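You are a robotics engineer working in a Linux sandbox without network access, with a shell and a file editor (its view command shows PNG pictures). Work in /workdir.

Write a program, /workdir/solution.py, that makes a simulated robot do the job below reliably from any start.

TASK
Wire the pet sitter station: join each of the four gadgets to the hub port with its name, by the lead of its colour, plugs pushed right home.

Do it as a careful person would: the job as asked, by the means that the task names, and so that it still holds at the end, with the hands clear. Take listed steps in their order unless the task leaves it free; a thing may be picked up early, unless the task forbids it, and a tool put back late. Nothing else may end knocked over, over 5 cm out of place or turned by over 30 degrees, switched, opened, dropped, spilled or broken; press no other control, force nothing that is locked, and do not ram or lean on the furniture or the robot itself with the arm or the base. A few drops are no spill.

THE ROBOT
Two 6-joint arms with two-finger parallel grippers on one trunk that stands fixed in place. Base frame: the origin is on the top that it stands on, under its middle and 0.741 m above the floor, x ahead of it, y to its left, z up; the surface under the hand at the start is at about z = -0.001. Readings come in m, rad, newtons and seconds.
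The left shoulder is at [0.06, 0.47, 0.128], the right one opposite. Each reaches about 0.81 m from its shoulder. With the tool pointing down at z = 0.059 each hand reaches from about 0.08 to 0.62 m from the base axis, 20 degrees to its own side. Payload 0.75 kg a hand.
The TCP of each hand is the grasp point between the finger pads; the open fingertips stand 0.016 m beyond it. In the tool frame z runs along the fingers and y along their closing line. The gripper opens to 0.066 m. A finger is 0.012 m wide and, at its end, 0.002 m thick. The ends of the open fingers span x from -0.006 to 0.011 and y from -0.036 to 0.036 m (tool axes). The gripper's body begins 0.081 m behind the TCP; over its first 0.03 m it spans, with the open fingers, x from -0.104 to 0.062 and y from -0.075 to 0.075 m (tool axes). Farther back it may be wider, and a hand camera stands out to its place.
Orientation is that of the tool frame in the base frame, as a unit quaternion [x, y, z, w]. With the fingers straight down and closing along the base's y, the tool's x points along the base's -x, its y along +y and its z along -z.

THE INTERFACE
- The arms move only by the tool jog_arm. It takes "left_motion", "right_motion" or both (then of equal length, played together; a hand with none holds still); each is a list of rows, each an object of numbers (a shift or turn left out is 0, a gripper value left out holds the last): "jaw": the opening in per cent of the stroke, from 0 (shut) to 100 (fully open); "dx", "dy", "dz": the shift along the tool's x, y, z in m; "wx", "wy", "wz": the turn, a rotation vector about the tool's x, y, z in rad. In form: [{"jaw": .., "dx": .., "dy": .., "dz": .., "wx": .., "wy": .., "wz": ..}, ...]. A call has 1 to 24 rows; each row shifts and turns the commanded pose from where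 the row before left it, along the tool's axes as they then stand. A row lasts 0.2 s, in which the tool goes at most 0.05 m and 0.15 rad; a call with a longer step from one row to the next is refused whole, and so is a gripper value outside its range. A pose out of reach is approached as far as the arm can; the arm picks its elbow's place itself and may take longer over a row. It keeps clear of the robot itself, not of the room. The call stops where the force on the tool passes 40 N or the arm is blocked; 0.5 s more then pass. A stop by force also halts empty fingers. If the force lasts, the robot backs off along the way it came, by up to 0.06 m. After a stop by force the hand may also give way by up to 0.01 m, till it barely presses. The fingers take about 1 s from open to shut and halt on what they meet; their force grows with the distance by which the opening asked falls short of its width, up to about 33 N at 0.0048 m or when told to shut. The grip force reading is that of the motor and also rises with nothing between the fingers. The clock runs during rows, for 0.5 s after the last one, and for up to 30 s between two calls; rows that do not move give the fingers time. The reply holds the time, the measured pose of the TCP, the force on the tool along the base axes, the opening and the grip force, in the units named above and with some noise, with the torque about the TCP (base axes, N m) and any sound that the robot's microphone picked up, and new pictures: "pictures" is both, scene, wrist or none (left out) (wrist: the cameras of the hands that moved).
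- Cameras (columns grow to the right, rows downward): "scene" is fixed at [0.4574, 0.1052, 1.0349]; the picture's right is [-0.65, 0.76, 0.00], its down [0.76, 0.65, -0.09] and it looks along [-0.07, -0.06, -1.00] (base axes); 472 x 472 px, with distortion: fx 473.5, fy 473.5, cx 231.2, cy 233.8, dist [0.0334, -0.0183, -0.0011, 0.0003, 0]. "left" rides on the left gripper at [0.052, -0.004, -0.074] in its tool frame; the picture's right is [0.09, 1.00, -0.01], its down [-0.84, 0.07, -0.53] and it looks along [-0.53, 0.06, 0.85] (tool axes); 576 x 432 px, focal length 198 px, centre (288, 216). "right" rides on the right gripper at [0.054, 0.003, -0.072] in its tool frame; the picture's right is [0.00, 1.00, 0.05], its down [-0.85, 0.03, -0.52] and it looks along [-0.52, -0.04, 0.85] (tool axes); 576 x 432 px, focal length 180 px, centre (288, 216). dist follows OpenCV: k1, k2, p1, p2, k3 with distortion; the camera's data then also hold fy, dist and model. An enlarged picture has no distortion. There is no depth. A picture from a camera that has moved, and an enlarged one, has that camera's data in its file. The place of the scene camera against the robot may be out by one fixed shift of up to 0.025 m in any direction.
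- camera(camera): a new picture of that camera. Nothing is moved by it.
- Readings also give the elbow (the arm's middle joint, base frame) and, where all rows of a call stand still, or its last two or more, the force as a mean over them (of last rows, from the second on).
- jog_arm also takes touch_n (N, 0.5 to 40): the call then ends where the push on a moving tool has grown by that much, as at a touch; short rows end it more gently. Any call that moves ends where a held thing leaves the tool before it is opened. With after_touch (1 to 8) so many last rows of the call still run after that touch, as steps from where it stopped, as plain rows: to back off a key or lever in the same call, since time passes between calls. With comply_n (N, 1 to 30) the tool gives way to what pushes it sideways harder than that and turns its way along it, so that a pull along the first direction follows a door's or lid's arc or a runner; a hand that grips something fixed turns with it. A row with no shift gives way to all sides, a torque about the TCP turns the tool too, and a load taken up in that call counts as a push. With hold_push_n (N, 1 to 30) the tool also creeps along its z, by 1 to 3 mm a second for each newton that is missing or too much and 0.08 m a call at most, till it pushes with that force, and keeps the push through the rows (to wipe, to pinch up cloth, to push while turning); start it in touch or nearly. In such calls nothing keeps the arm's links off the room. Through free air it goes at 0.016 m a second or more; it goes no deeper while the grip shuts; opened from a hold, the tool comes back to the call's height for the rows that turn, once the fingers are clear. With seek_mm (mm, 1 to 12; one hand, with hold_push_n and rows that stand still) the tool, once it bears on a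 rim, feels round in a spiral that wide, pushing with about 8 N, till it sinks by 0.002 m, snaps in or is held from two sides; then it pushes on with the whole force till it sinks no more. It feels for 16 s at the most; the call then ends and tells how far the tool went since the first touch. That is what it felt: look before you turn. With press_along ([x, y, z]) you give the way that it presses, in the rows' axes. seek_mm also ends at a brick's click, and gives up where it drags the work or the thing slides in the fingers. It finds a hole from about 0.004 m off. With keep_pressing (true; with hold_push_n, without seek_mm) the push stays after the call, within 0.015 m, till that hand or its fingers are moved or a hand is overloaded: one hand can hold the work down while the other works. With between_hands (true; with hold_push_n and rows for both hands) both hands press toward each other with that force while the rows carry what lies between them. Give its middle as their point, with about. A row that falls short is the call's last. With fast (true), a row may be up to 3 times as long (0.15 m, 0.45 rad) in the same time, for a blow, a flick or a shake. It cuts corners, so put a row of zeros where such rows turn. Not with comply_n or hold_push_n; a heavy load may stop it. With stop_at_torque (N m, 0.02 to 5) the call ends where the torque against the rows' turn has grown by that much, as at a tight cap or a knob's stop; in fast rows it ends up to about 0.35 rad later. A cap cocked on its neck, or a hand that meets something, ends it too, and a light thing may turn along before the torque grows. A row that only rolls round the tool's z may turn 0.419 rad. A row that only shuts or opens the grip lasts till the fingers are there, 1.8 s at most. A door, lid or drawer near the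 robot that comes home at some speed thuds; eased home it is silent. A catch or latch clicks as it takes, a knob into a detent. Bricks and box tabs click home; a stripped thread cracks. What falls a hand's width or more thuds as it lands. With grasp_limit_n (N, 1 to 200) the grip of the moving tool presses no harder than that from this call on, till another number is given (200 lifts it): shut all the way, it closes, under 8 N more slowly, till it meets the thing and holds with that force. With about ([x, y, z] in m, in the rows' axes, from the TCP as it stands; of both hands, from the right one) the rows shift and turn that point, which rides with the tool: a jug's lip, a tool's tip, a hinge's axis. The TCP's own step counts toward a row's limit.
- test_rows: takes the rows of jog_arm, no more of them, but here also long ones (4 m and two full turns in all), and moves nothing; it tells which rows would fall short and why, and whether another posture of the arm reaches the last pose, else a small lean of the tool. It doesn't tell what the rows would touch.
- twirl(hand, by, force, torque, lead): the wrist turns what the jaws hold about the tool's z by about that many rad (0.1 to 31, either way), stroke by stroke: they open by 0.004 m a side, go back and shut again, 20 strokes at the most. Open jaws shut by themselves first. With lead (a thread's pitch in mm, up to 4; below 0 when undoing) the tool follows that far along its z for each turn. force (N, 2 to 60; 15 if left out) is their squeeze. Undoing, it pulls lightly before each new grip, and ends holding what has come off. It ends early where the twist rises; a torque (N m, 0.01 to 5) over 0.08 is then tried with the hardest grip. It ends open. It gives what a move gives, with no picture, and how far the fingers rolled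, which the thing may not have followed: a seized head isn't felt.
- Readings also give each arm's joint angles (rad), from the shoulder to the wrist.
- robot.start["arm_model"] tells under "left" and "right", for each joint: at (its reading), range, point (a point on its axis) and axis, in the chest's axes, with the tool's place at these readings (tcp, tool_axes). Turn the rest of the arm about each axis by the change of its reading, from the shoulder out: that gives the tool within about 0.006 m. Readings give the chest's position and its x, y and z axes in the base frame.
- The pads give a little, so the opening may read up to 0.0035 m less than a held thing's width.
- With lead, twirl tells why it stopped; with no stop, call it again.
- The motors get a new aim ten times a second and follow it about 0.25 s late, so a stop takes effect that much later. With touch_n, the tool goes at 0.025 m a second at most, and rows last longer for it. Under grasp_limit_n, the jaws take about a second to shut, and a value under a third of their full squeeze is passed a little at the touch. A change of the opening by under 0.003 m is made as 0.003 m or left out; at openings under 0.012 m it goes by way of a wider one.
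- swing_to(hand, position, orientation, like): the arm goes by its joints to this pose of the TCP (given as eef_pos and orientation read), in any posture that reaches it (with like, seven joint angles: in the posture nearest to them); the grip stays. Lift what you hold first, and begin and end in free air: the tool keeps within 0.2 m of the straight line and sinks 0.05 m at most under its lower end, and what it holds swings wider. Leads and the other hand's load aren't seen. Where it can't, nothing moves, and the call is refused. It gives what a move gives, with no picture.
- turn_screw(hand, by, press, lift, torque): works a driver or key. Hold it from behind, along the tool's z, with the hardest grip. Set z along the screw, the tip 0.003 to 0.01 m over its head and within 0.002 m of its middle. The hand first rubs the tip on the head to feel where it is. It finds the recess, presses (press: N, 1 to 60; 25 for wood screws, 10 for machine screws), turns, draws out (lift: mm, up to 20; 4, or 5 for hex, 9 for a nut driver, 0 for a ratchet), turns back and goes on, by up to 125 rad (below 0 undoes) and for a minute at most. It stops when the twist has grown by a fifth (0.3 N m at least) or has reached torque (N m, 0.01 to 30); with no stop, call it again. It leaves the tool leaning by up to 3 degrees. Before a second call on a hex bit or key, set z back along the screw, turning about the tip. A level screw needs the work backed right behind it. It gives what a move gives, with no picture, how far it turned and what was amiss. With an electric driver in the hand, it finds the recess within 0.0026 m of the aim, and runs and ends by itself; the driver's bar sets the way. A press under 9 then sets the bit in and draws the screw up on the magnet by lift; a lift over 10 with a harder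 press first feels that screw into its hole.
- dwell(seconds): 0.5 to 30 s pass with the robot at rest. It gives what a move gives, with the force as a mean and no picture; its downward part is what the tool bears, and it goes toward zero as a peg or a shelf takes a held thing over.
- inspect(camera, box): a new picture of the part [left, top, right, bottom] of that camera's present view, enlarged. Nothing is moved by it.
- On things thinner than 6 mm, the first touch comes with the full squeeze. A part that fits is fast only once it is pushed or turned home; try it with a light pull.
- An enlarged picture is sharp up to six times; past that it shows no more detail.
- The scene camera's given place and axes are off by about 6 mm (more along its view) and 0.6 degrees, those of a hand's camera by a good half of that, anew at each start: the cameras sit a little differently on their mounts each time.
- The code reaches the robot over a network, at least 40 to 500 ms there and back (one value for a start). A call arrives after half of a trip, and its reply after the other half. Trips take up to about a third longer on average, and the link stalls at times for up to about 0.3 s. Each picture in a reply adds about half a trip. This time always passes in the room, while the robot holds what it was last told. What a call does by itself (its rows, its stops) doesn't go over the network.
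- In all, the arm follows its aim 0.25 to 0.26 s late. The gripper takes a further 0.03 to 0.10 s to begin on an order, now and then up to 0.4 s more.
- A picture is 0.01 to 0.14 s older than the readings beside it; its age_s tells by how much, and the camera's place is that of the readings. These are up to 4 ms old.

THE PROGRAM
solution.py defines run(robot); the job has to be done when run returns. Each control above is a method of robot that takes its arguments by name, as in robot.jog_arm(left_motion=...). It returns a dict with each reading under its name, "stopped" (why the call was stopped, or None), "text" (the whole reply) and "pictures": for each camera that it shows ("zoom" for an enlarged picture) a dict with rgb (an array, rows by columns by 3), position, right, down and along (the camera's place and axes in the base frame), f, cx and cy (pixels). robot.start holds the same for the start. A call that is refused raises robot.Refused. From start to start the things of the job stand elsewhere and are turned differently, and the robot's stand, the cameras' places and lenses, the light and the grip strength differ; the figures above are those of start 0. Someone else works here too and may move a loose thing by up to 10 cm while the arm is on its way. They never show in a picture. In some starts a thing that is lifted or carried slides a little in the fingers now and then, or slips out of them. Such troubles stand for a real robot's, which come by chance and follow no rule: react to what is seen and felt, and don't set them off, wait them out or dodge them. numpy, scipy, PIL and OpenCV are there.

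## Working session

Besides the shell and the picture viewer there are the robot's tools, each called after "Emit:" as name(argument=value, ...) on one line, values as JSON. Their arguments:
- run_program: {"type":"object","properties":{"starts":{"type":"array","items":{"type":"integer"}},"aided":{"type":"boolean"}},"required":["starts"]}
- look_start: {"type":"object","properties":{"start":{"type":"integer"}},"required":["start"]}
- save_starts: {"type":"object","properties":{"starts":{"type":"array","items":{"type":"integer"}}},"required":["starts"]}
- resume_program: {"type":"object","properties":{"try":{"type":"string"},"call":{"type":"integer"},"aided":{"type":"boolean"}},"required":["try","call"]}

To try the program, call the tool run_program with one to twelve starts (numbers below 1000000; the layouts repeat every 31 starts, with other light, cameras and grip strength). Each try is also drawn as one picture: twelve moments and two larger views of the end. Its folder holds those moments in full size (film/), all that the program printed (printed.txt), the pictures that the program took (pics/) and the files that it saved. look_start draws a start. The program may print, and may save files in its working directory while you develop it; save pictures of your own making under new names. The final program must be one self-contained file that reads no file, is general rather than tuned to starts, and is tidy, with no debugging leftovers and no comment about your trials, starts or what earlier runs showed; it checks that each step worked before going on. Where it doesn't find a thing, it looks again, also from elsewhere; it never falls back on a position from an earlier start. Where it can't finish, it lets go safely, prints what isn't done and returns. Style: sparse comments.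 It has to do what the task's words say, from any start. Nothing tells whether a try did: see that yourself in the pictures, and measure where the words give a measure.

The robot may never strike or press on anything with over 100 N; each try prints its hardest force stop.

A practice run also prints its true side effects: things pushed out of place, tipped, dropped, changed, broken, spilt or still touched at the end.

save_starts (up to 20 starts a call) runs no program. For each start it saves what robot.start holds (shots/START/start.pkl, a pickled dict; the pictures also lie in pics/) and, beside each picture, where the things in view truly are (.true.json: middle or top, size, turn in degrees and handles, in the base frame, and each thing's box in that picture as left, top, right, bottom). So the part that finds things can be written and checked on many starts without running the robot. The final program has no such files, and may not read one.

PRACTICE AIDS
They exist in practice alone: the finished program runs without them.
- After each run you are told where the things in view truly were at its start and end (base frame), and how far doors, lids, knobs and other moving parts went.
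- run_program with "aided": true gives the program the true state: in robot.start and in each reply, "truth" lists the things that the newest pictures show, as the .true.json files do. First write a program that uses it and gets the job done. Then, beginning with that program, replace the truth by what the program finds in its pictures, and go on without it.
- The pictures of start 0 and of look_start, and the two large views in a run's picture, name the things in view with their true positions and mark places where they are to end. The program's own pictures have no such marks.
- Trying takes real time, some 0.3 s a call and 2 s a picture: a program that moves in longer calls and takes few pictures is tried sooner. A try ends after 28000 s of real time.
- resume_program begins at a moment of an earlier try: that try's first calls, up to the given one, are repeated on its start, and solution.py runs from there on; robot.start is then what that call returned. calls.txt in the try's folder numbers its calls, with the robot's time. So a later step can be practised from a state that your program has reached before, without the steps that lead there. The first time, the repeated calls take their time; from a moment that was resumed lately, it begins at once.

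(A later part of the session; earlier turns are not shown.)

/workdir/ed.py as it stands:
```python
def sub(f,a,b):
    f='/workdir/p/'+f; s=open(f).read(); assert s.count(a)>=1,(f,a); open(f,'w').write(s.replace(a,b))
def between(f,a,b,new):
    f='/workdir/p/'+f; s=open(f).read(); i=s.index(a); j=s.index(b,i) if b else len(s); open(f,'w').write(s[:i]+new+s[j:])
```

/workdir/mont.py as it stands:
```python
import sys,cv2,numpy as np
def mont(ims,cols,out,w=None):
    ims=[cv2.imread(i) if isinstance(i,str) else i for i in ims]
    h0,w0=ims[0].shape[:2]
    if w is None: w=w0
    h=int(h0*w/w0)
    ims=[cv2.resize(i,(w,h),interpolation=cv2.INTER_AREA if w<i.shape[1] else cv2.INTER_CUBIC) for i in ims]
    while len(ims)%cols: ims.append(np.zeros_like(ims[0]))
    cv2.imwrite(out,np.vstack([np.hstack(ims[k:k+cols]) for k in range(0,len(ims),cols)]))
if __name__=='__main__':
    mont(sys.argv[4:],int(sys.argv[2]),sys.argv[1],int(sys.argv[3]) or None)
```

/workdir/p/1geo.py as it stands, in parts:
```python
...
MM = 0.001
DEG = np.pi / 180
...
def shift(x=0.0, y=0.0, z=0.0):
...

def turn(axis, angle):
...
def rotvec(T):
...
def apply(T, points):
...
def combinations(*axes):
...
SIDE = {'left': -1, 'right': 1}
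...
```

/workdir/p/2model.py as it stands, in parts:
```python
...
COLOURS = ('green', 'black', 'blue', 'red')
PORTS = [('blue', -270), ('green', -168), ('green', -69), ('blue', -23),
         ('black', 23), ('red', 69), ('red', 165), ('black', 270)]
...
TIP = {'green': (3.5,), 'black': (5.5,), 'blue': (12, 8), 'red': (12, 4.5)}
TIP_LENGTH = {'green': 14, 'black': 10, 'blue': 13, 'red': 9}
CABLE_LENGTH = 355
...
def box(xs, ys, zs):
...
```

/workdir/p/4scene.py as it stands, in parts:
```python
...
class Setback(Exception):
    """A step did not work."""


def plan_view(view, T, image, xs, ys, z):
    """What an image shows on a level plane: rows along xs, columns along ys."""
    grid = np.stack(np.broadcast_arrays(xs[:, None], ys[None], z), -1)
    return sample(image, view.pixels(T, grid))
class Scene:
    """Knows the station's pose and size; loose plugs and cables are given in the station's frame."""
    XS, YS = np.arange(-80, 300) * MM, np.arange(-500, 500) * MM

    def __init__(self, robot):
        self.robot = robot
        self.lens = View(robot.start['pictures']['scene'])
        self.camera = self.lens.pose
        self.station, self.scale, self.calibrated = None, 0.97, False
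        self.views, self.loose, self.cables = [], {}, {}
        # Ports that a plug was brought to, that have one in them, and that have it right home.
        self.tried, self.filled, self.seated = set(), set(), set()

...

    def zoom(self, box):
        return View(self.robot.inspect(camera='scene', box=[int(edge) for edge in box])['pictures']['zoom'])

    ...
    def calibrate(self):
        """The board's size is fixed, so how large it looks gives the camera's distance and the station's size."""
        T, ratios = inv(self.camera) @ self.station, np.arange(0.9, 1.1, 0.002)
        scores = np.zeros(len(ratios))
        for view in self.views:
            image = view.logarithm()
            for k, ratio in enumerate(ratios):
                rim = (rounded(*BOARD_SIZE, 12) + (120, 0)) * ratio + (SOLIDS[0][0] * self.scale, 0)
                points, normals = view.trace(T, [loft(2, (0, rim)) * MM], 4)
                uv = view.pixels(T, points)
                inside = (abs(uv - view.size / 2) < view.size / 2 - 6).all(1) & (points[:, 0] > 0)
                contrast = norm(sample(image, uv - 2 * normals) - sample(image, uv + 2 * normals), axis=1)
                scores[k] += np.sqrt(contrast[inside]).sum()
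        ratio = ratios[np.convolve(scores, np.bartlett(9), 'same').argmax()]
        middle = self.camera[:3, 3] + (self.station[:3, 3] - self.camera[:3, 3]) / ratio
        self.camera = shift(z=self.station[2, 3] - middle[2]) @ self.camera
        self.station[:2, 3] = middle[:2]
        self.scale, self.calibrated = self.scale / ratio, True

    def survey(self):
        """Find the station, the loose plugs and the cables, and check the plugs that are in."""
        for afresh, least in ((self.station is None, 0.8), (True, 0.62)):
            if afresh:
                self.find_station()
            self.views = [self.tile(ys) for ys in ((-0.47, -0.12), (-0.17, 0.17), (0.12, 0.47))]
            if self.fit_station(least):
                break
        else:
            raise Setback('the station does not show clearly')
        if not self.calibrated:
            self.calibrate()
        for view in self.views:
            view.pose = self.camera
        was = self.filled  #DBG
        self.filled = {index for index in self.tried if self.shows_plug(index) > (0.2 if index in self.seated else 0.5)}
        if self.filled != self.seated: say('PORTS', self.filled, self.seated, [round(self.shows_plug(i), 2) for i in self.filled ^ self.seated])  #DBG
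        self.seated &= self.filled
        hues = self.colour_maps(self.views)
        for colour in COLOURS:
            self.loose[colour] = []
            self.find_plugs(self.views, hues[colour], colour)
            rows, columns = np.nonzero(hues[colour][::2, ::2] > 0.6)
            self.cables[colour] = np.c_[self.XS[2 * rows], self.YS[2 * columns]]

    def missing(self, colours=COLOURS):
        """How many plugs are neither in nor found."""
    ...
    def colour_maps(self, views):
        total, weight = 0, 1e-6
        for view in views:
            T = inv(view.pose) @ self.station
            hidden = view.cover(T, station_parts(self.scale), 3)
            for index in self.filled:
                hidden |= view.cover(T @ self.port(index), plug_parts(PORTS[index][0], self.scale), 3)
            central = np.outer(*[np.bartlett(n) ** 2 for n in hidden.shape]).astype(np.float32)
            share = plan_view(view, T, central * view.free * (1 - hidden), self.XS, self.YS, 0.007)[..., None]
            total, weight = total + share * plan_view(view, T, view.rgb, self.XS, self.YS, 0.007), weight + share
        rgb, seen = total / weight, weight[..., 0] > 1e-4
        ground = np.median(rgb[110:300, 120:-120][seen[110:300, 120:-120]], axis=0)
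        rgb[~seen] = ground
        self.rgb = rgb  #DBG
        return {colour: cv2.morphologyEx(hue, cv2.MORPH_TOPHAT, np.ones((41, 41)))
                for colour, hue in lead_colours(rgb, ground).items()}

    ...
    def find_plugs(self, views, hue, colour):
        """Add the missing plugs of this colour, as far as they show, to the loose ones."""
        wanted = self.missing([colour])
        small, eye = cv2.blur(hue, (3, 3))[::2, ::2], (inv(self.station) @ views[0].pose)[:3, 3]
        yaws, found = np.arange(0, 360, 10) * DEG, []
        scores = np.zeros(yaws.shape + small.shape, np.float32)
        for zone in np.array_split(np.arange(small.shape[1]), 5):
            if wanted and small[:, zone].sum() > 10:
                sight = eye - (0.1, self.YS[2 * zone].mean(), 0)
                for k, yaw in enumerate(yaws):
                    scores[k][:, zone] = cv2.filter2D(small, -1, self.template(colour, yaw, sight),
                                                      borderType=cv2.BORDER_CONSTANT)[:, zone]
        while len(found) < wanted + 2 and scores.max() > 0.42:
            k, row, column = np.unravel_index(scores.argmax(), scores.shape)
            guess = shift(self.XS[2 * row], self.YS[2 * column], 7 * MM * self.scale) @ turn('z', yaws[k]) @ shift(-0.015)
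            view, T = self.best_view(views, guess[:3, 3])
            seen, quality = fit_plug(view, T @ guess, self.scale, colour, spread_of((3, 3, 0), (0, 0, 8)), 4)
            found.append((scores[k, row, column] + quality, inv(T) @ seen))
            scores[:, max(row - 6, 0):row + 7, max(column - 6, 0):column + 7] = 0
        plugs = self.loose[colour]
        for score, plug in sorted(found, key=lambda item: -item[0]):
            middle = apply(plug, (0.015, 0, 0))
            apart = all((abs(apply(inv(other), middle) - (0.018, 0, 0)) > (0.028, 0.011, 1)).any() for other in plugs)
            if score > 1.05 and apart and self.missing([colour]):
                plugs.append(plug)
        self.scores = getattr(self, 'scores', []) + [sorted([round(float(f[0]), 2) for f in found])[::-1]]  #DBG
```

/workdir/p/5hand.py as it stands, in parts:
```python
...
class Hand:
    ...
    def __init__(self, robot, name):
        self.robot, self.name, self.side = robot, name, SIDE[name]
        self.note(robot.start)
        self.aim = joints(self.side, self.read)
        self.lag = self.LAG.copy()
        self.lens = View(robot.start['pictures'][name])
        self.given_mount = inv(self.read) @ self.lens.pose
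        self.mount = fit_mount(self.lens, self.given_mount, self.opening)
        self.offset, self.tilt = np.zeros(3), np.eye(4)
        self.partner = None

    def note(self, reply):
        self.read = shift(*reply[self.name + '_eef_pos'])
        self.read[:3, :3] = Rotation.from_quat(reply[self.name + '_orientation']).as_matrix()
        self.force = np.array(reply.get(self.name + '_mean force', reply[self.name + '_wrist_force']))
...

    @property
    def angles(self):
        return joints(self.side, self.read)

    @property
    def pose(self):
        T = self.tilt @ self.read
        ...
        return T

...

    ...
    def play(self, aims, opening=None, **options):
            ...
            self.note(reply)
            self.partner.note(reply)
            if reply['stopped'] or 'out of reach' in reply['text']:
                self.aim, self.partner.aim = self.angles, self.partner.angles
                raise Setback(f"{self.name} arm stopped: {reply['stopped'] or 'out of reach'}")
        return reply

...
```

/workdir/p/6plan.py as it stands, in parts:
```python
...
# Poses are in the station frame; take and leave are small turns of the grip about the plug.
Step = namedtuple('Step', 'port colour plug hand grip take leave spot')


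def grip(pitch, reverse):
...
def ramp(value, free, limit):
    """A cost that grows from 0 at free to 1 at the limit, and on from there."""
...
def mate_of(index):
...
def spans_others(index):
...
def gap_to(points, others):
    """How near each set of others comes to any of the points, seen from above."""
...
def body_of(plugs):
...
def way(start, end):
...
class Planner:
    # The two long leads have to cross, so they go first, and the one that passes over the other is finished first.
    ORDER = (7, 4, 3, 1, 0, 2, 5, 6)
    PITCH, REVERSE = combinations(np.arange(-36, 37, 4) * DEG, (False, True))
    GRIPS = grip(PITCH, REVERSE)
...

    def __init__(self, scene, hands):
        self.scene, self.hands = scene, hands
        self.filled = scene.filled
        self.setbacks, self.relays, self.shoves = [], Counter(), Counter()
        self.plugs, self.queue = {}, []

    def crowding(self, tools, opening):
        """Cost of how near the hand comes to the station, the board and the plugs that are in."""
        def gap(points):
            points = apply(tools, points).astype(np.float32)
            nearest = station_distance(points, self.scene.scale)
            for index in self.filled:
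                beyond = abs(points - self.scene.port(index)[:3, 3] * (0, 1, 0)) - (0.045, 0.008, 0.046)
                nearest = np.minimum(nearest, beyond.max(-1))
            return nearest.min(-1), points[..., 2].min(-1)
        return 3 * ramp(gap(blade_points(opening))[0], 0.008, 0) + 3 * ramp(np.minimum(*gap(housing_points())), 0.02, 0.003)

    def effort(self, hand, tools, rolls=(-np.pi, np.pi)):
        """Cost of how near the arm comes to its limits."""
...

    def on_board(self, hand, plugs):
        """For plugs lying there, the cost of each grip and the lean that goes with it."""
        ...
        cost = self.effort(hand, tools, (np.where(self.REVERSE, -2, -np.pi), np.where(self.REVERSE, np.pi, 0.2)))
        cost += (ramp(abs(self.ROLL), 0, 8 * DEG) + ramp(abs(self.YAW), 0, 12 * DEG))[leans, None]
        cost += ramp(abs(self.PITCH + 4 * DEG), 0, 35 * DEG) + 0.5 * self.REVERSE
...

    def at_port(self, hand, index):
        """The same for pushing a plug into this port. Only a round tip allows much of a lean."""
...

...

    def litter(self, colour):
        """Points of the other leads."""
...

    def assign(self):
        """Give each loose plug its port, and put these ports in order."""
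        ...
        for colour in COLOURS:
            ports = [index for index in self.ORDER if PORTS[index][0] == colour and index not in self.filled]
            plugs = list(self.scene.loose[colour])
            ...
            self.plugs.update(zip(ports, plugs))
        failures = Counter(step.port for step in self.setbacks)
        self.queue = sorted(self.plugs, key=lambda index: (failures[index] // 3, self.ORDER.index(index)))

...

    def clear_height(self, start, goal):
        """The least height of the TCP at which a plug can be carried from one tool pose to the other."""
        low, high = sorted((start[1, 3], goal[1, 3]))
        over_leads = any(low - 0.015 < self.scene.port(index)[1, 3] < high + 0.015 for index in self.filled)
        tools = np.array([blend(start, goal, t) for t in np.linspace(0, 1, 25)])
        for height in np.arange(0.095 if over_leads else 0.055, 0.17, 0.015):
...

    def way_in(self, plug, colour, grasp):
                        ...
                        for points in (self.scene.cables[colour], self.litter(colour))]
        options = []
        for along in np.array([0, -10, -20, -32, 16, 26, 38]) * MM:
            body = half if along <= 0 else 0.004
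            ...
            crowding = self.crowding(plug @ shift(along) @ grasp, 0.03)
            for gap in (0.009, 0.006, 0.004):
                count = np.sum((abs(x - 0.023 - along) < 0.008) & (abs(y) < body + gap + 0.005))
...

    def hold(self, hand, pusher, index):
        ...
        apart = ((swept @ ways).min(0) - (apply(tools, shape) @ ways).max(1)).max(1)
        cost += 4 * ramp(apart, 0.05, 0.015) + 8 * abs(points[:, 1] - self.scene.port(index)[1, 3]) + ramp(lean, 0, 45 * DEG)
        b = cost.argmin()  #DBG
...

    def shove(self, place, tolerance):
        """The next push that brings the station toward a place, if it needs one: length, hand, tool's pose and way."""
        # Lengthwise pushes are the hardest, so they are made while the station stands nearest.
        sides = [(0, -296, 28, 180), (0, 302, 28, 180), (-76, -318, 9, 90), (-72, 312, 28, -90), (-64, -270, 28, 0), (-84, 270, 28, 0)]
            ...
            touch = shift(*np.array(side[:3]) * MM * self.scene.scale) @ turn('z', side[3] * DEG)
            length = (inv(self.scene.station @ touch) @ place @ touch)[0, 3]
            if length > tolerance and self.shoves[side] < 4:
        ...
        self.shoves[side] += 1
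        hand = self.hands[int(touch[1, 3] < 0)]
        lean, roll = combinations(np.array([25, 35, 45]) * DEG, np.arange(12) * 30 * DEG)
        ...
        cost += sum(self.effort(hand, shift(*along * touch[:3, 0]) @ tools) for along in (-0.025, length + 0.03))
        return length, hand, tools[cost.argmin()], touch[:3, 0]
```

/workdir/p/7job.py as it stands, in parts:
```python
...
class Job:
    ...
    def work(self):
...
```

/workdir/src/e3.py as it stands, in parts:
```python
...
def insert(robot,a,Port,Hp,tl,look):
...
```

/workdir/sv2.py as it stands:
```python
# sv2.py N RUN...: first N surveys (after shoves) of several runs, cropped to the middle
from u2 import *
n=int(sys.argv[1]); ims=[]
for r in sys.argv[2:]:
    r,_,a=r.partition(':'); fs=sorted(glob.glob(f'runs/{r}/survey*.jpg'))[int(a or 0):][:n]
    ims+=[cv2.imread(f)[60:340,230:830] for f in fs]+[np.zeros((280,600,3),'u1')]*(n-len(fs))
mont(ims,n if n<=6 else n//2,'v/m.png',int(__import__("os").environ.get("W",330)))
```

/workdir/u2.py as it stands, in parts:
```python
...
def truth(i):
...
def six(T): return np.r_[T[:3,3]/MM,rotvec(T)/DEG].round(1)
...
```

View /workdir/v/m.png

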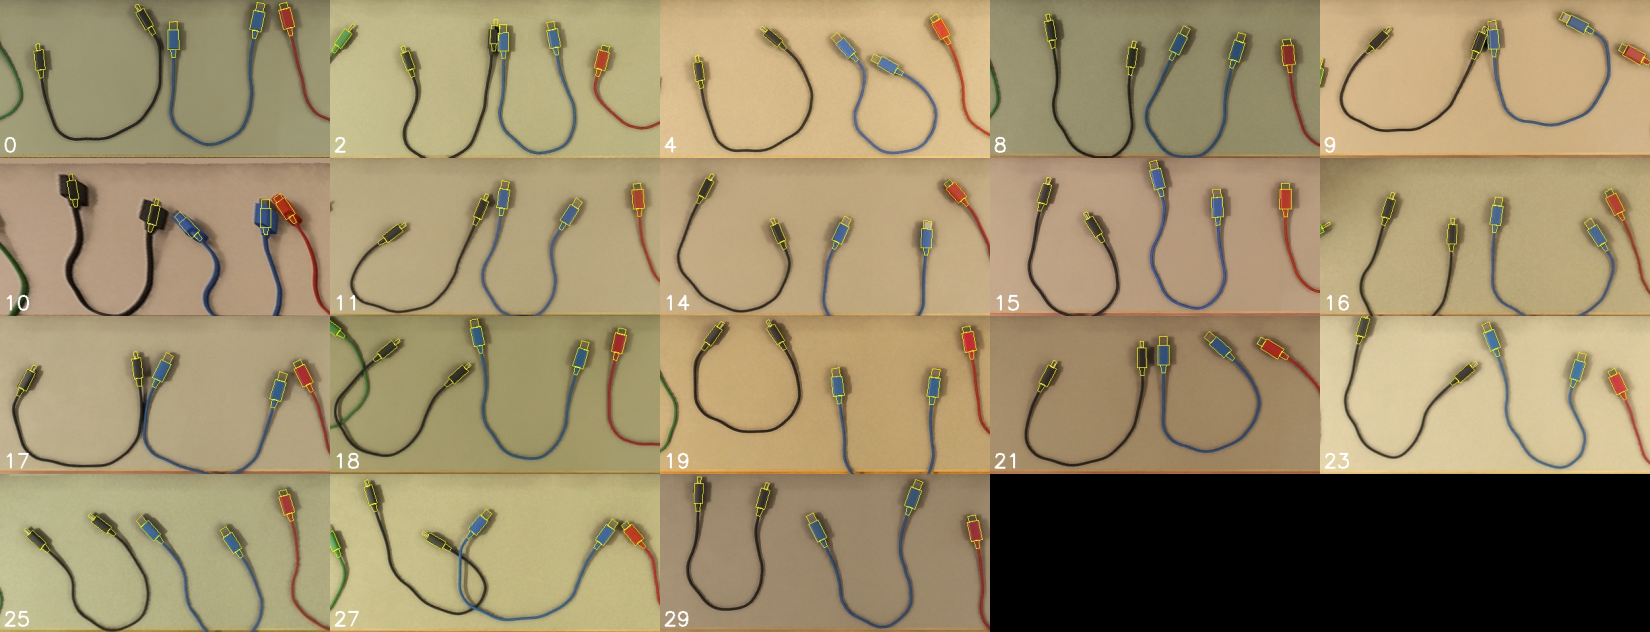

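```bash
cd /workdir && W=280 python3 sv2.py 6 021_start8:3 021_start15:3 021_start11:1 021_start14 021_start19:3 021_start18:1 && ./lg 021_start8 021_start15 021_start11 021_start14 | grep -E '==|##' | grep -v shove | sed 's/== //' | awk '/##/{n=0; printf "\n"} n++<9{printf "%s; ",$0}'
```

```text
## 021_start8; 52 blue3 (106,146,-16) L-4/>(70,97,20); 80 red5 (112,218,6) L-8/>(70,164,20); 106 black7 (114,-14,-6) L8x-10/>(42,45,-20); 135 black7 (42,44,-19) L-8/; 191 blue0 (95,61,-28) L8/>(42,-20,-40); 218 blue0 (39,-23,-29) Rr4x18/>(55,-236,20); 241 blue0 (16,-7,-14) L-16x-10/x-10>(55,-116,80); 266 blue0 (13,7,-10) L-4/x-18>(30,-80,0); 
## 021_start15; 74 black7 (128,-106,30) Rr28/>(110,-118,80); 104 black7 (103,-120,67) L-32x-18/x10; 172 black7 (41,265,-10) L-16z10/x5; 229 blue3 (95,87,5) L-4/x-10>(130,37,60); 257 blue0 (54,-5,10) L8/x-10>(30,-68,0); 288 black4 (119,-86,93) L-32/x-25; 379 black4 (42,19,49) L-4/; 431 blue3 (132,31,55) L0x-10/x-1; 
## 021_start11; 49 blue3 (115,140,-32) Lr-4/>(70,74,20); 76 red5 (89,234,6) L-8/>(70,126,40); 102 black7 (105,3,-22) L-4/x5; 162 blue0 (88,34,-16) L-4/>(30,-66,0); 191 blue3 (69,73,18) L-4/>(70,-22,20); 218 black4 (132,-74,79) L-24/; 277 blue3 (64,-24,32) L-4/; 339 green1 (113,-243,-40) R-12/x5; 
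## 021_start14; 18 blue0 (111,49,-24) L-8/>(30,-73,20); 48 blue3 (116,177,-23) L-4z10/>(70,170,40); 75 red5 (51,209,41) L-16/>(130,256,0); 101 black7 (110,-57,23) L-8x-10/; 230 black7 (87,133,40) L-16/; 289 black4 (74,-73,62) L-8/; 448 blue0 (31,-67,32) R-8/>(70,-109,20); 476 blue3 (62,174,-3) L-8/>(55,-33,40); 
```

View /workdir/v/m.png

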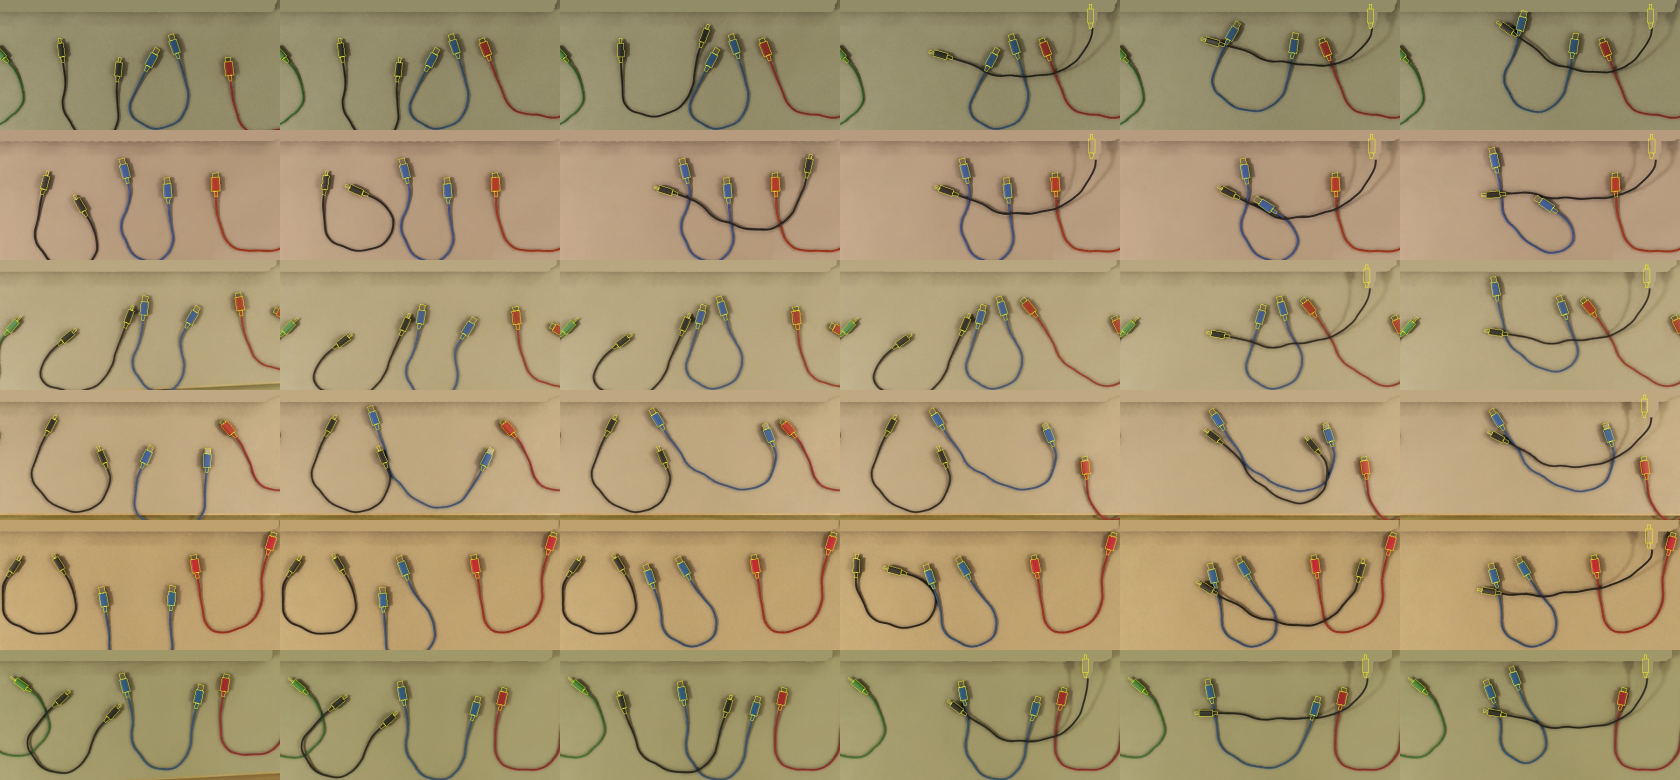

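```bash
cd /workdir && python3 - <<'E'
from u2 import *
for i in range(31,62):
    S,s,t=truth(i)
    o=[(x['name'],np.round(apply(inv(S),np.array(x['centre']))[:2]*1000),np.round(np.array(x['size'])*1000)) for x in t if not any(k in x['name'] for k in ('plug','lead','pet','cable','port'))]
    if o or i==31: print(i,o)
mont(['shots/%d/pics/000_scene.png'%i for i in (50,39,40,58)],4,'v/m.png',350)
E
```

```text
31 [('wiring board', array([76.,  0.]), array([860., 340.,  10.]))]
32 [('wiring board', array([77., -1.]), array([860., 340.,  10.]))]
33 [('wiring board', array([79., -1.]), array([860., 340.,  10.]))]
34 [('wiring board', array([78., -0.]), array([860., 340.,  10.]))]
35 [('wiring board', array([78.,  1.]), array([860., 340.,  10.]))]
36 [('wiring board', array([78., -0.]), array([860., 340.,  10.]))]
37 [('wiring board', array([78.,  1.]), array([860., 340.,  10.]))]
38 [('wiring board', array([78., -0.]), array([860., 340.,  10.]))]
39 [('wiring board', array([76.,  0.]), array([860., 340.,  10.]))]
40 [('wiring board', array([75.,  1.]), array([860., 340.,  10.]))]
41 [('wiring board', array([76., -0.]), array([860., 340.,  10.]))]
42 [('wiring board', array([77.,  1.]), array([860., 340.,  10.]))]
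43 [('wiring board', array([77.,  0.]), array([860., 340.,  10.]))]
44 [('wiring board', array([78.,  0.]), array([860., 340.,  10.]))]
45 [('wiring board', array([78., -0.]), array([860., 340.,  10.]))]
46 [('wiring board', array([75., -0.]), array([860., 340.,  10.]))]
47 [('wiring board', array([77.,  1.]), array([860., 340.,  10.]))]
48 [('wiring board', array([75., -1.]), array([860., 340.,  10.]))]
49 [('wiring board', array([77.,  0.]), array([860., 340.,  10.]))]
50 [('wiring board', array([77., -0.]), array([860., 340.,  10.]))]
51 [('wiring board', array([76., -0.]), array([860., 340.,  10.]))]
52 [('wiring board', array([76., -1.]), array([860., 340.,  10.]))]
53 [('wiring board', array([77.,  0.]), array([860., 340.,  10.]))]
54 [('wiring board', array([77., -1.]), array([860., 340.,  10.]))]
55 [('wiring board', array([77., -2.]), array([860., 340.,  10.]))]
56 [('wiring board', array([78.,  0.]), array([860., 340.,  10.]))]
57 [('wiring board', array([78., -1.]), array([860., 340.,  10.]))]
58 [('wiring board', array([78., -1.]), array([860., 340.,  10.]))]
59 [('wiring board', array([79., -1.]), array([860., 340.,  10.]))]
60 [('wiring board', array([76.,  0.]), array([860., 340.,  10.]))]
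61 [('wiring board', array([75.,  1.]), array([860., 340.,  10.]))]
```

View /workdir/v/m.png

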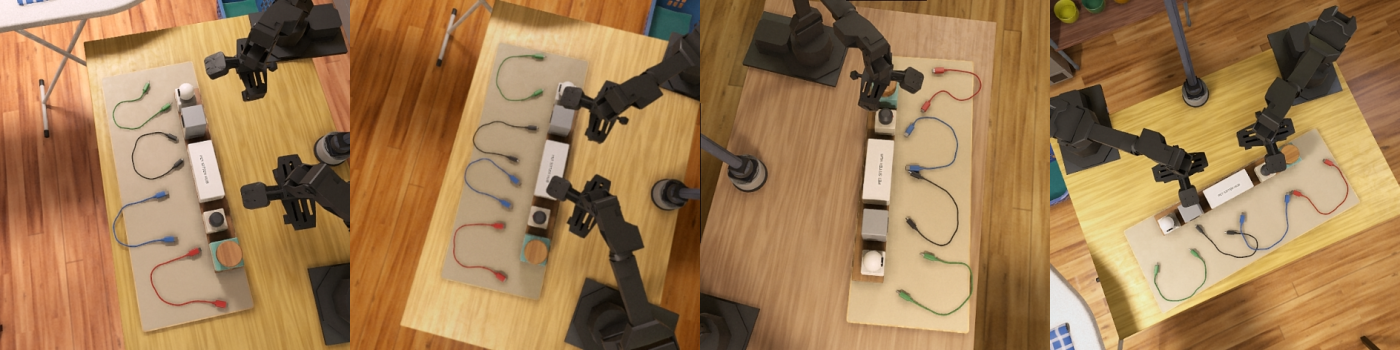

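```bash
cd /workdir && cat > e.py <<'E'
from ed import *
f='4scene.py'
sub(f,'''    XS, YS = np.arange(-80, 300) * MM, np.arange(-500, 500) * MM
''','''    XS, YS = np.arange(-80, 300) * MM, np.arange(-500, 500) * MM
    TILES = np.array([(-0.47, -0.12), (-0.17, 0.17), (0.12, 0.47)])
''')
sub(f,"self.station, self.scale, self.calibrated = None, 0.97, False","self.station, self.home, self.scale, self.calibrated = None, None, 0.97, False")
sub(f,'''    def zoom(self, box):''','''    @property
    def middle(self):
        """The y of the board's middle, where the station stood at first."""
        return (inv(self.station) @ self.home)[1, 3] if self.calibrated else 0

    def zoom(self, box):''')
sub(f,"self.scale, self.calibrated = self.scale / ratio, True","self.home, self.scale, self.calibrated = self.station, self.scale / ratio, True")
sub(f,"for ys in ((-0.47, -0.12), (-0.17, 0.17), (0.12, 0.47))]","for ys in self.TILES + self.middle]")
sub(f,"self.YS[2 * columns]]","self.YS[2 * columns] + self.middle]")
sub(f,"        total, weight = 0, 1e-6\n","        total, weight, ys = 0, 1e-6, self.YS + self.middle\n")
sub(f,"self.XS, self.YS, 0.007)","self.XS, ys, 0.007)")
sub(f,"        wanted = self.missing([colour])\n","        wanted, ys = self.missing([colour]), self.YS + self.middle\n")
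sub(f,"self.YS[2 * zone]","ys[2 * zone]")
sub(f,"self.YS[2 * column], 7","ys[2 * column], 7")
sub(f,"        while len(found) < wanted + 2","        # Seen end on, a plug looks alike both ways round; it is likelier to point at the station.\n        scores[np.cos(yaws) < -0.2] -= 0.08\n        while len(found) < wanted + 2")
sub(f,"        was = self.filled  #DBG\n","")
sub(f,'''    """A step did not work."""
''','''    """A step did not work."""


class Stopped(Setback):
    """The robot ended a move early."""
''')

f='5hand.py'
sub(f,"        self.partner = None\n","        self.partner, self.snapped = None, False\n")
sub(f,'''            self.partner.note(reply)
''','''            self.partner.note(reply)
            self.snapped |= 'snap' in str(reply.get('heard'))
''')
sub(f,'raise Setback(f"{self.name} arm stopped','raise Stopped(f"{self.name} arm stopped')

f='6plan.py'
sub(f,'''take leave spot')
''','''take leave spot')
Shove = namedtuple('Shove', 'hand tool direction length')
''')
between(f,"    # The two long leads have to cross","    PITCH, REVERSE",'''    # The two long leads have to pass each other, so they go first, the black one always on top.
    ORDER = (7, 3, 4, 5, 1, 0, 2, 6)
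''')
between(f,"        self.filled = scene.filled","    def crowding",'''        self.setbacks, self.relays, self.shoves = [], Counter(), Counter()
        self.plugs, self.queue = {}, []
        self.places, self.place = {}, None

    def failures(self, index):
        return sum(step.port == index for step in self.setbacks)

    def misgivings(self, hand, index):
        """Cost of each grip for being like one that has failed."""
        return sum(norm(rotvec(inv(step.grip) @ self.GRIPS), axis=1) < 5 * DEG
                   for step in self.setbacks if step.port == index and step.hand is hand)

''')
sub(f,'''            for index in self.filled:
                beyond''','''            for index in self.scene.seated:
                beyond''')
between(f,"    def on_board","        cost += (ramp(abs(self.ROLL)",'''    def on_board(self, hand, plugs, moved=np.eye(4)):
        """For plugs lying there, the cost of each grip and the lean that goes with it."""
        if len(plugs) > 200:
            return [np.concatenate(halves) for halves in zip(*[self.on_board(hand, half) for half in np.array_split(plugs, 2)])]
        leans = slice(None if len(plugs) == 1 else 7)
        tools = plugs[:, None, None] @ (self.LEANS[leans, None] @ self.GRIPS)
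        cost = self.effort(hand, moved @ tools, (np.where(self.REVERSE, -2, -np.pi), np.where(self.REVERSE, np.pi, 0.2)))
''')
between(f,"    def at_port","    def litter",'''    def at_port(self, hand, index, moved=np.eye(4)):
        """The same for pushing a plug into this port. Only a round tip allows much of a lean."""
        colour = PORTS[index][0]
        rolls = np.linspace(-1, 1, 13) * (30 if len(TIP[colour]) == 1 else 4) * DEG
        home = self.scene.port(index) @ turn('x', rolls)[:, None] @ self.GRIPS[~self.REVERSE]
        cost = self.effort(hand, moved @ shift((TIP_LENGTH[colour] + 12) * MM) @ home, (-np.pi, 0.2))
        cost += self.effort(hand, moved @ home) + self.crowding(home, 0.022) + ramp(abs(rolls), 0, rolls[-1])[:, None]
        # The cable's weight tips a plug in the fingers, so the next more upright pose has to be possible too.
        cost[:, 1:] = 0.6 * cost[:, 1:] + 0.4 * np.minimum(cost[:, :-1], cost[:, 1:] + 8)
        # Past the middle, this hand leaves the other no good place to hold the station.
        cost += 5 * ((hand.side > 0) == (index > 2))
        return np.where(self.REVERSE, np.inf, cost.min(0).repeat(2)), turn('x', rolls[cost.argmin(0)].repeat(2))

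    def plan_places(self):
        """Choose where the station stands for each port, so that an arm reaches it well and it is seldom moved."""
        xs, ys = np.array([(0, 0)] + [(-0.03, y) for y in np.arange(-8, 9) * 0.015]).T
        moves = 2 * (xs != xs[:, None]) + 1.5 * (ys != ys[:, None]) + 15 * abs(ys - ys[:, None])
        total, paths = moves[0], [[]] * len(xs)
        for rank, index in enumerate(self.ORDER):
            if rank:
                origins = (total + moves).argmin(1)
                total, paths = (total + moves).min(1), [paths[k] for k in origins]
            y = self.scene.port(index)[1, 3]
            total = total + 3 * abs(y + ys - self.plugs.get(index, shift(y=y))[1, 3]) + 100 * abs(ys) * (rank == 0)
            for k, moved in enumerate(shift(xs, ys)):
                total[k] += min(30, *[(self.at_port(hand, index, moved)[0] + 0.3 * np.minimum(
                    self.on_board(hand, shift(0.05, y, 0.007)[None], moved)[0], 15)).min() for hand in self.hands])
            paths = [path + [k] for k, path in enumerate(paths)]
        best = paths[(total + moves[0]).argmin()]
        self.places = dict(zip(self.ORDER, self.scene.home @ shift(xs[best], ys[best])))
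        self.place = self.places[self.ORDER[0]]
        say('places', *['%s%d' % ('p' * bool(xs[k]), round(ys[k] / MM)) for k in best], '%.0f' % (total + moves[0]).min())  #DBG

    def moved(self, index):
        """How the station will have moved from where it is when this port's turn comes."""
        return inv(self.place) @ self.places[index]

''')
sub(f,"index not in self.filled]","index not in self.scene.filled]")
between(f,"        failures = Counter(step.port","    def clear_height",'''        self.queue = sorted(self.plugs, key=lambda index: (self.failures(index) // 4, self.ORDER.index(index)))

    def course(self, index):
        """Where the plug in this port and its half of the cable will lie in the end."""
        port, end = self.scene.port(index), self.scene.port(mate_of(index))
        t = np.linspace(0, 0.5, 30)[:, None]
        for reach in np.arange(0.05, 0.3, 0.005):
            a, b, d, c = [apply(T, (0.042 + x, 0, 0)) for T in (port, end) for x in (0, reach)]
            curve = (1 - t) ** 3 * a + 3 * t * (1 - t) * ((1 - t) * b + t * c) + t ** 3 * d
            if 2 * norm(np.diff(curve, axis=0), axis=1).sum() > CABLE_LENGTH * MM:
                break
        return np.vstack([np.linspace(port[:3, 3], a, 8), curve])

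    def in_the_way(self, plugs, index, earlier):
        """From 0 up, how far plugs bound for index would be covered or shut in by the lead in the earlier port."""
        body = body_of(plugs)
        courses = apply(np.stack([self.moved(earlier), self.moved(index)]), self.course(earlier))
        risks = [ramp(gap_to(courses[1, :16], body), 0.042, 0.025)]
        if earlier != mate_of(index):
            risks.append(ramp(gap_to(np.vstack(courses), body), 0.03, 0.012))
        risks = [np.max(risks, 0)]
        if spans_others(index) and spans_others(earlier):
            side, limits = np.sign(index - earlier), list(courses[:, 0, 1])
            if mate_of(index) == self.ORDER[0] != earlier:
                limits += [(side * body_of(plug)[:, 1]).max() * side for plug in self.scene.loose[PORTS[earlier][0]]]
            elif mate_of(index) != self.ORDER[0] == earlier:
                # Leave room for the first lead's other plug, which will wait between.
                limits = [limits[0] + 0.105 * side]
            risks += [ramp((side * (body[..., 1] - limit)).min(-1), 0.045, 0.028) for limit in limits]
        return np.minimum(risks, 1).sum(0)

    def trouble(self, plugs, index):
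        """Cost of leaving plugs there till their turn comes."""
        return sum((self.RELAY if rank else 15) * self.in_the_way(plugs, index, earlier)
                   for rank, earlier in enumerate(self.queue[:self.queue.index(index)])) + np.zeros(len(plugs))

    def spots(self, plug, index):
        """Places to lay a plug down on its way to the port, with the cost of going and of staying there."""
        colour, mate, goal = PORTS[index][0], mate_of(index), (self.moved(index) @ self.scene.port(index))[1, 3]
        ys = np.arange(-0.396, 0.4, 0.012) + self.scene.middle
        ys = ys[abs(ys - (plug[1, 3] + goal) / 2) < abs(plug[1, 3] - goal) / 2 + 0.21]
        x, y, yaw = combinations((0.03, 0.042, 0.055, 0.07, 0.09, 0.11, 0.13), ys, np.arange(-80, 81, 20) * DEG)
        spots = shift(x, y, 7 * MM * self.scene.scale) @ turn('z', yaw)
        body, here = body_of(spots), body_of(plug)[2]
        cost = 3 * (np.hypot(x - plug[0, 3], y - plug[1, 3]) + 1.1 * np.hypot(x - 0.05, y - goal)) + ramp(x, 0.045, 0.025)
        cost += 4 * ramp(gap_to(self.litter(colour), body), 0.03, 0.012)
        sooner = {PORTS[earlier][0] for earlier in self.queue[:self.queue.index(index)]}
        for other in set(COLOURS) - {colour}:
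            crossed = gap_to(self.scene.cables[other], way(here, body[:, 2])[:, 3:]) < 0.005
            cost += crossed * (0.5 if other not in sooner or colour == 'black' else 25 if other == 'black' else 4)
        anchor = np.array([0.2, here[1], 0])
        if mate in self.scene.filled:
            anchor[1] = beside = self.scene.port(mate)[1, 3]
            cost += 3 * ramp(np.hypot(x, y - beside), 0.27, 0.33) + 4 * ramp(abs(body[:, 2, 1] - beside), 0.045, 0.025)
        else:
            beside = body_of(self.plugs[mate])[2, 1] if mate in self.plugs else 1
            for other, lying in self.plugs.items():
                if other != index:
                    cost += 4 * np.minimum(ramp(gap_to(body_of(lying), way(body[:, 2], anchor)), 0.035, 0.015), 1)
        past_mate = np.minimum(ramp((body[:, 2, 1] - beside) * np.sign(here[1] - beside), 0.045, 0.028), 4)
        cost += 6 * (past_mate if spans_others(index) else np.minimum(past_mate, 1))
        bend = abs(yaw - np.arctan2(anchor[1] - y, anchor[0] - x))
        cost += bend ** 2 + 2 * ramp(bend, 45 * DEG, 80 * DEG)
        trouble = self.trouble(spots, index)
        best = np.union1d(cost.argsort()[:800], (cost + trouble).argsort()[:400])
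        return spots[best], cost[best], trouble[best]

    def relays_for(self, plug, index):
        """Spots for a plug, each hand's costs and leans there, and the cost of the rest of the way by each spot."""
        spots, cost, trouble = self.spots(plug, index)
        tables = {hand: self.on_board(hand, spots) for hand in self.hands}
        finish = {hand: self.at_port(hand, index, self.moved(index))[0] + trouble[:, None] for hand in self.hands}
        rest = np.full((len(spots), 1), np.inf)
        for _ in range(3):
            onward = [table + np.minimum(finish[hand], (table + rest).min(0)) for hand, (table, _) in tables.items()]
            rest = (self.RELAY + cost + np.min(onward, (0, 2)))[:, None]
        return spots, tables, rest

    def route(self, index):
        """The first step on the cheapest way to bring a plug into its port."""
        colour, plug = PORTS[index][0], self.plugs[index]
        takes = {hand: [part[0] for part in self.on_board(hand, plug[None])] for hand in self.hands}
        ports = {hand: self.at_port(hand, index, self.moved(index)) for hand in self.hands}
        options = [(np.inf, None)]
        for hand in self.hands:
            takes[hand][0] += self.misgivings(hand, index)
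            total = takes[hand][0] + ports[hand][0] + self.trouble(plug[None], index)
            g = total.argmin()
            options.append((total[g], Step(index, colour, plug, hand, self.GRIPS[g], takes[hand][1][g], ports[hand][1][g], None)))
        floor = min(takes[hand][0].min() for hand in self.hands) + min(ports[hand][0].min() for hand in self.hands)
        reluctance = 2 * max(self.relays[index] - 1, 0)
        if min(cost for cost, _ in options) > floor + self.RELAY + reluctance:
            spots, tables, rest = self.relays_for(plug, index)
            for hand, (table, leans) in tables.items():
                total = takes[hand][0] + table + rest + reluctance
                s, g = np.unravel_index(total.argmin(), total.shape)
                options.append((total[s, g], Step(index, colour, plug, hand, self.GRIPS[g], takes[hand][1][g], leans[s, g], spots[s])))
        say('#route', index, [round(float(o[0]), 1) for o in options[1:]])  #DBG
        return min(options, key=lambda option: option[0])[1]

    def resting_place(self, step, plug):
        """The step that lays the held plug down where it can be taken up again well."""
        if step.port not in self.queue:
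            self.queue.insert(0, step.port)
        spots, tables, rest = self.relays_for(plug, step.port)
        table, leans = tables[step.hand]
        g = abs(self.GRIPS - step.grip).sum((1, 2)).argmin()
        s = (np.minimum(rest[:, 0], 100) + np.minimum(table[:, g], 1000) + 5 * norm((spots - plug)[:, :2, 3], axis=1)).argmin()
        return step._replace(spot=spots[s], leave=leans[s, g])

    def reseat(self, index):
        """The step that takes hold of a plug which is in its port, but not known to be home."""
        options = []
        for hand in self.hands:
            cost, leans = self.at_port(hand, index)
            cost = cost + self.misgivings(hand, index) + ramp(abs(self.PITCH + 4 * DEG), 0, 35 * DEG)
            g = cost.argmin()
            options.append((cost[g], Step(index, PORTS[index][0], shift(0.003) @ self.scene.port(index), hand,
                                          self.GRIPS[g], leans[g], leans[g], None)))
        return min(options, key=lambda option: option[0])[1]

    def make_room(self):
        """A step that takes a plug out of the way of the next lead, if one has to go and can."""
        for index in self.queue[1:]:
            if self.in_the_way(self.plugs[index], index, self.queue[0]) > 0.5 and self.relays[index] < 5:
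                step = self.route(index)
                if step and step.spot is not None:
                    return step
        return None

    def next_task(self):
        """A step with a plug or a shove of the station; None if neither helps."""
        self.assign()
        if not self.places:
            self.plan_places()
        for index in self.scene.filled - self.scene.seated:
            if self.failures(index) < 6:
                return self.shove() or self.reseat(index)
        for _ in self.plugs:
            task = self.shove() or self.make_room()
            if not task:
                self.place = self.places[self.queue[0]]
                task = self.shove() or self.route(self.queue[0])
            if isinstance(task, Step) and task.spot is not None:
                self.relays[task.port] += 1
            if task:
                return task
            self.queue.append(self.queue.pop(0))
        return self.tidy_up()

    def tidy_up(self):
        self.place = self.scene.home
        return self.shove()

''')
sub(f,"for index in self.filled)\n","for index in self.scene.filled)\n")
between(f,"        options = []\n        for along in","            for gap in (0.009",'''        eye = (inv(self.scene.station @ plug) @ self.scene.camera)[:3, 3]
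        smear, options = 0.005 + 0.007 * abs(eye[1] / eye[2]), []
        for along in np.array([0, -10, -20, -32, 16, 26]) * MM:
            body = half if along <= 0 else 0.004
            x, y, _ = np.vstack([foreign, own[abs(own[:, 1]) > body + smear]]).T
            crowding = self.crowding(plug @ shift([0, along]) @ grasp, 0.03).max() + 0.5 * (along > 0)
''')
sub(f,"+ 8 * abs(points[:, 1]","+ 15 * abs(points[:, 1]")
between(f,"    def shove","        # Lengthwise pushes",'''    def shove(self):
        """The next push that brings the station toward its place, if it needs one."""
''')
between(f,"            length = (inv(self.scene.station @ touch)","        hand = self.hands[int(",'''            length = min((inv(self.scene.station @ touch) @ self.place @ touch)[0, 3], 0.11)
            if length > 0.012 and self.shoves[side, len(self.scene.seated)] < 5:
                break
        else:
            return None
        self.shoves[side, len(self.scene.seated)] += 1
''')
sub(f,"return length, hand, tools[cost.argmin()], touch[:3, 0]","return Shove(hand, tools[cost.argmin()], touch[:3, 0], length)")
E
python3 e.py && cat > a20.py <<'E'
# offline plan rehearsal: a20.py [layouts]
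exec(open("u2.py").read())
def say(*a):
    if a[0]=="places": out.append(','.join(a[1:]))
class H:
    def __init__(s,n): s.name=n; s.side=SIDE[n]; s.mount=shift(0.052,0,-0.074)
    def reading_for(s,T):
        R=turn('y',1.5*DEG)@T; R[...,:3,3]=T[...,:3,3]+(0.005,0,0); return R
def desc(st):
    g=np.argmin(abs(Planner.GRIPS-st.grip).sum((1,2))); f=lambda T:''.join('%s%d'%(c,v) for c,v in zip('xz',six(T)[[3,5]]) if abs(v)>0.5)
    return '%d%s%s%d%s/%s'%(st.port,st.hand.name[0].upper(),'r' if Planner.REVERSE[g] else '',round(Planner.PITCH[g]/DEG),f(st.take),f(st.leave))+('' if st.spot is None else '>(%d,%d,%d)'%tuple(six(st.spot)[[0,1,5]]))
for i in map(int,sys.argv[1:]) if sys.argv[1:] else range(31):
    S,s,t=truth(i+31); sc=Scene.__new__(Scene); sc.station=sc.home=S; sc.calibrated=True; sc.scale=s; sc.filled=sc.seated=set(); pl=Planner(sc,[H('left'),H('right')]); t0=time.time(); out=[]
    sc.loose={c:[inv(S)@shift(*x['centre'][:2],S[2,3]+0.007*s)@turn('z',(x['yaw']-90)*DEG)@shift(-(42-TIP_LENGTH[c])/2000*s) for x in t if x['name']==c+' plug'] for c in COLOURS}
    def curve(A,B):
        t=np.linspace(0,1,120)[:,None]
        for reach in np.arange(0.02,0.3,0.005):
            a,b,d,c=[apply(T,(0.042+x,0,0))[:2] for T in (A,B) for x in (0,reach)]
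            q=(1-t)**3*a+3*t*(1-t)*((1-t)*b+t*c)+t**3*d
            if norm(np.diff(q,axis=0),axis=1).sum()>0.355: break
        return q
    for n in range(40):
        ends={}
        for c in COLOURS:
            P=[sc.port(k) for k in sc.filled if PORTS[k][0]==c]; L=sc.loose[c]
            if P and L:
                span=L[0][1,3]-P[0][1,3]
                if abs(span)>0.3: L[0]=shift(0.122,P[0][1,3]+min(abs(span),0.34)*np.sign(span),0.007)@turn('z',-80*DEG*np.sign(span))
            ends[c]=P+L
        sc.cables={c:np.vstack([curve(*ends[c])]+[apply(p,box(np.arange(0,.031,.005),(-.007,0,.007),(0,)))[:,:2] for p in sc.loose[c]]) for c in COLOURS}
        st=pl.next_task()
        if st is None: break
        if isinstance(st,Shove):
            D=inv(pl.place)@sc.station; sc.station=pl.place; sc.loose={c:[D@p for p in L] for c,L in sc.loose.items()}; out.append('S%d'%round(-sc.middle*1000)); continue
        out.append(desc(st)); L=sc.loose[st.colour]=[p for p in sc.loose[st.colour] if p is not st.plug]
        if st.spot is not None: L.append(st.spot)
        else: sc.filled.add(st.port)
    print(i,'%.0fs'%(time.time()-t0),len(sc.filled),n,' '.join(out),flush=True)
E
(python3 a20.py 19 8 4 > o1.txt 2>&1 & python3 a20.py 27 9 14 > o2.txt 2>&1; wait); cat o1.txt o2.txt
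```

```text
19 19s 8 22 p0,p105,p105,p105,p-60,p-60,p-60,p0,23 S0 3L8/>(55,84,40) 5L-12/>(55,180,20) 7Rr16x10/>(55,-96,80) 7L-36z10/ 4Lr-36z30/>(110,156,60) 0L12x-18/>(30,0,-20) 0Rr8x18/>(70,-324,0) S105 3L0/ 4L-4/ 5L-4/ 0Rr8/>(70,-285,0) S-60 1R-12z-20/x5 0R0z-20/ 2Rr4/>(110,-276,0) 2R0z-10/x5 S0 6Lr-4/>(55,156,0) 6L-8/ S0
8 18s 8 21 p0,p0,p0,p0,p-90,p-90,p-90,0,23 S0 3L-4/>(90,96,20) 5L-4/>(70,132,40) 7L8x-10/>(42,36,-20) 7L-4/ 4L-32z10/>(42,156,40) 0L0z10/>(42,0,40) 0L-28/>(42,-120,80) 0Rr12/>(55,-384,0) 3L0/x-2 4L-8/x-5 5L-8/ S-90 1Rr4/>(70,-186,-40) 1R-12/x5 0Rr0/>(55,-258,0) 0R-12z-10/x-1 2R0z-10/x5 S0 6Lr-4/>(55,156,0) 6L-8/
4 12s 8 12 0,0,0,0,0,0,0,0,5 3L-4/>(90,96,20) 7L-8/x5 4L-24/>(70,156,40) 0L8/>(55,-72,0) 3L-4/ 4L-4/ 5L-20/ 1R-12/ 0R-8/ 2R-8z-10/ 6Lr-4/>(55,144,0) 6L-8/
27 16s 8 20 0,p75,p75,p75,p0,p0,p0,0,24 3Lr0/>(55,96,20) 5L-4/>(55,168,20) 7Rr32/z-10>(70,-84,80) 7L-36z10/ 4Rr36z-20/>(55,-48,80) 4L-36x-10/>(130,156,60) 0Lr20x-10/x-10>(42,-24,-40) 0R-4x18/>(30,-216,-20) S75 3L0/x0 4L-4/ 5L-4/ S0 1Rr16/>(70,-324,-20) 1R-8/x5 0R-4/x-1 2R12/ S0 6Lr-4/>(55,156,-20) 6L-8/
9 17s 8 20 p0,p0,p0,p0,p-105,p-105,p-105,0,22 S0 3L-16/>(70,72,40) 5L-4/>(70,132,40) 7L-4/ 4L-24/>(42,156,40) 1Rr28/>(90,-264,-40) 0L-8/>(55,-84,80) 0Rr32/>(110,-396,0) 3L-4/ 4L-8/ 5L-8/ S-105 1R-12x10/x5 2Rr0/>(70,-207,-20) 0Rr8/>(70,-255,0) 0R-8z-10/x-2 2R-4/x10 S0 6Lr-4/>(55,156,0) 6L-8/
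14 13s 8 13 0,0,0,0,0,0,0,0,5 3L-4/>(90,72,40) 5L-20/>(55,168,20) 7L-8x-10/ 4L-16/>(130,144,60) 0L8/>(55,-72,0) 3L-4/ 4L-4/ 5L-4/ 1R-12/ 0R-4/ 2R-4/ 6Lr-4/>(55,144,-20) 6L-4/
```

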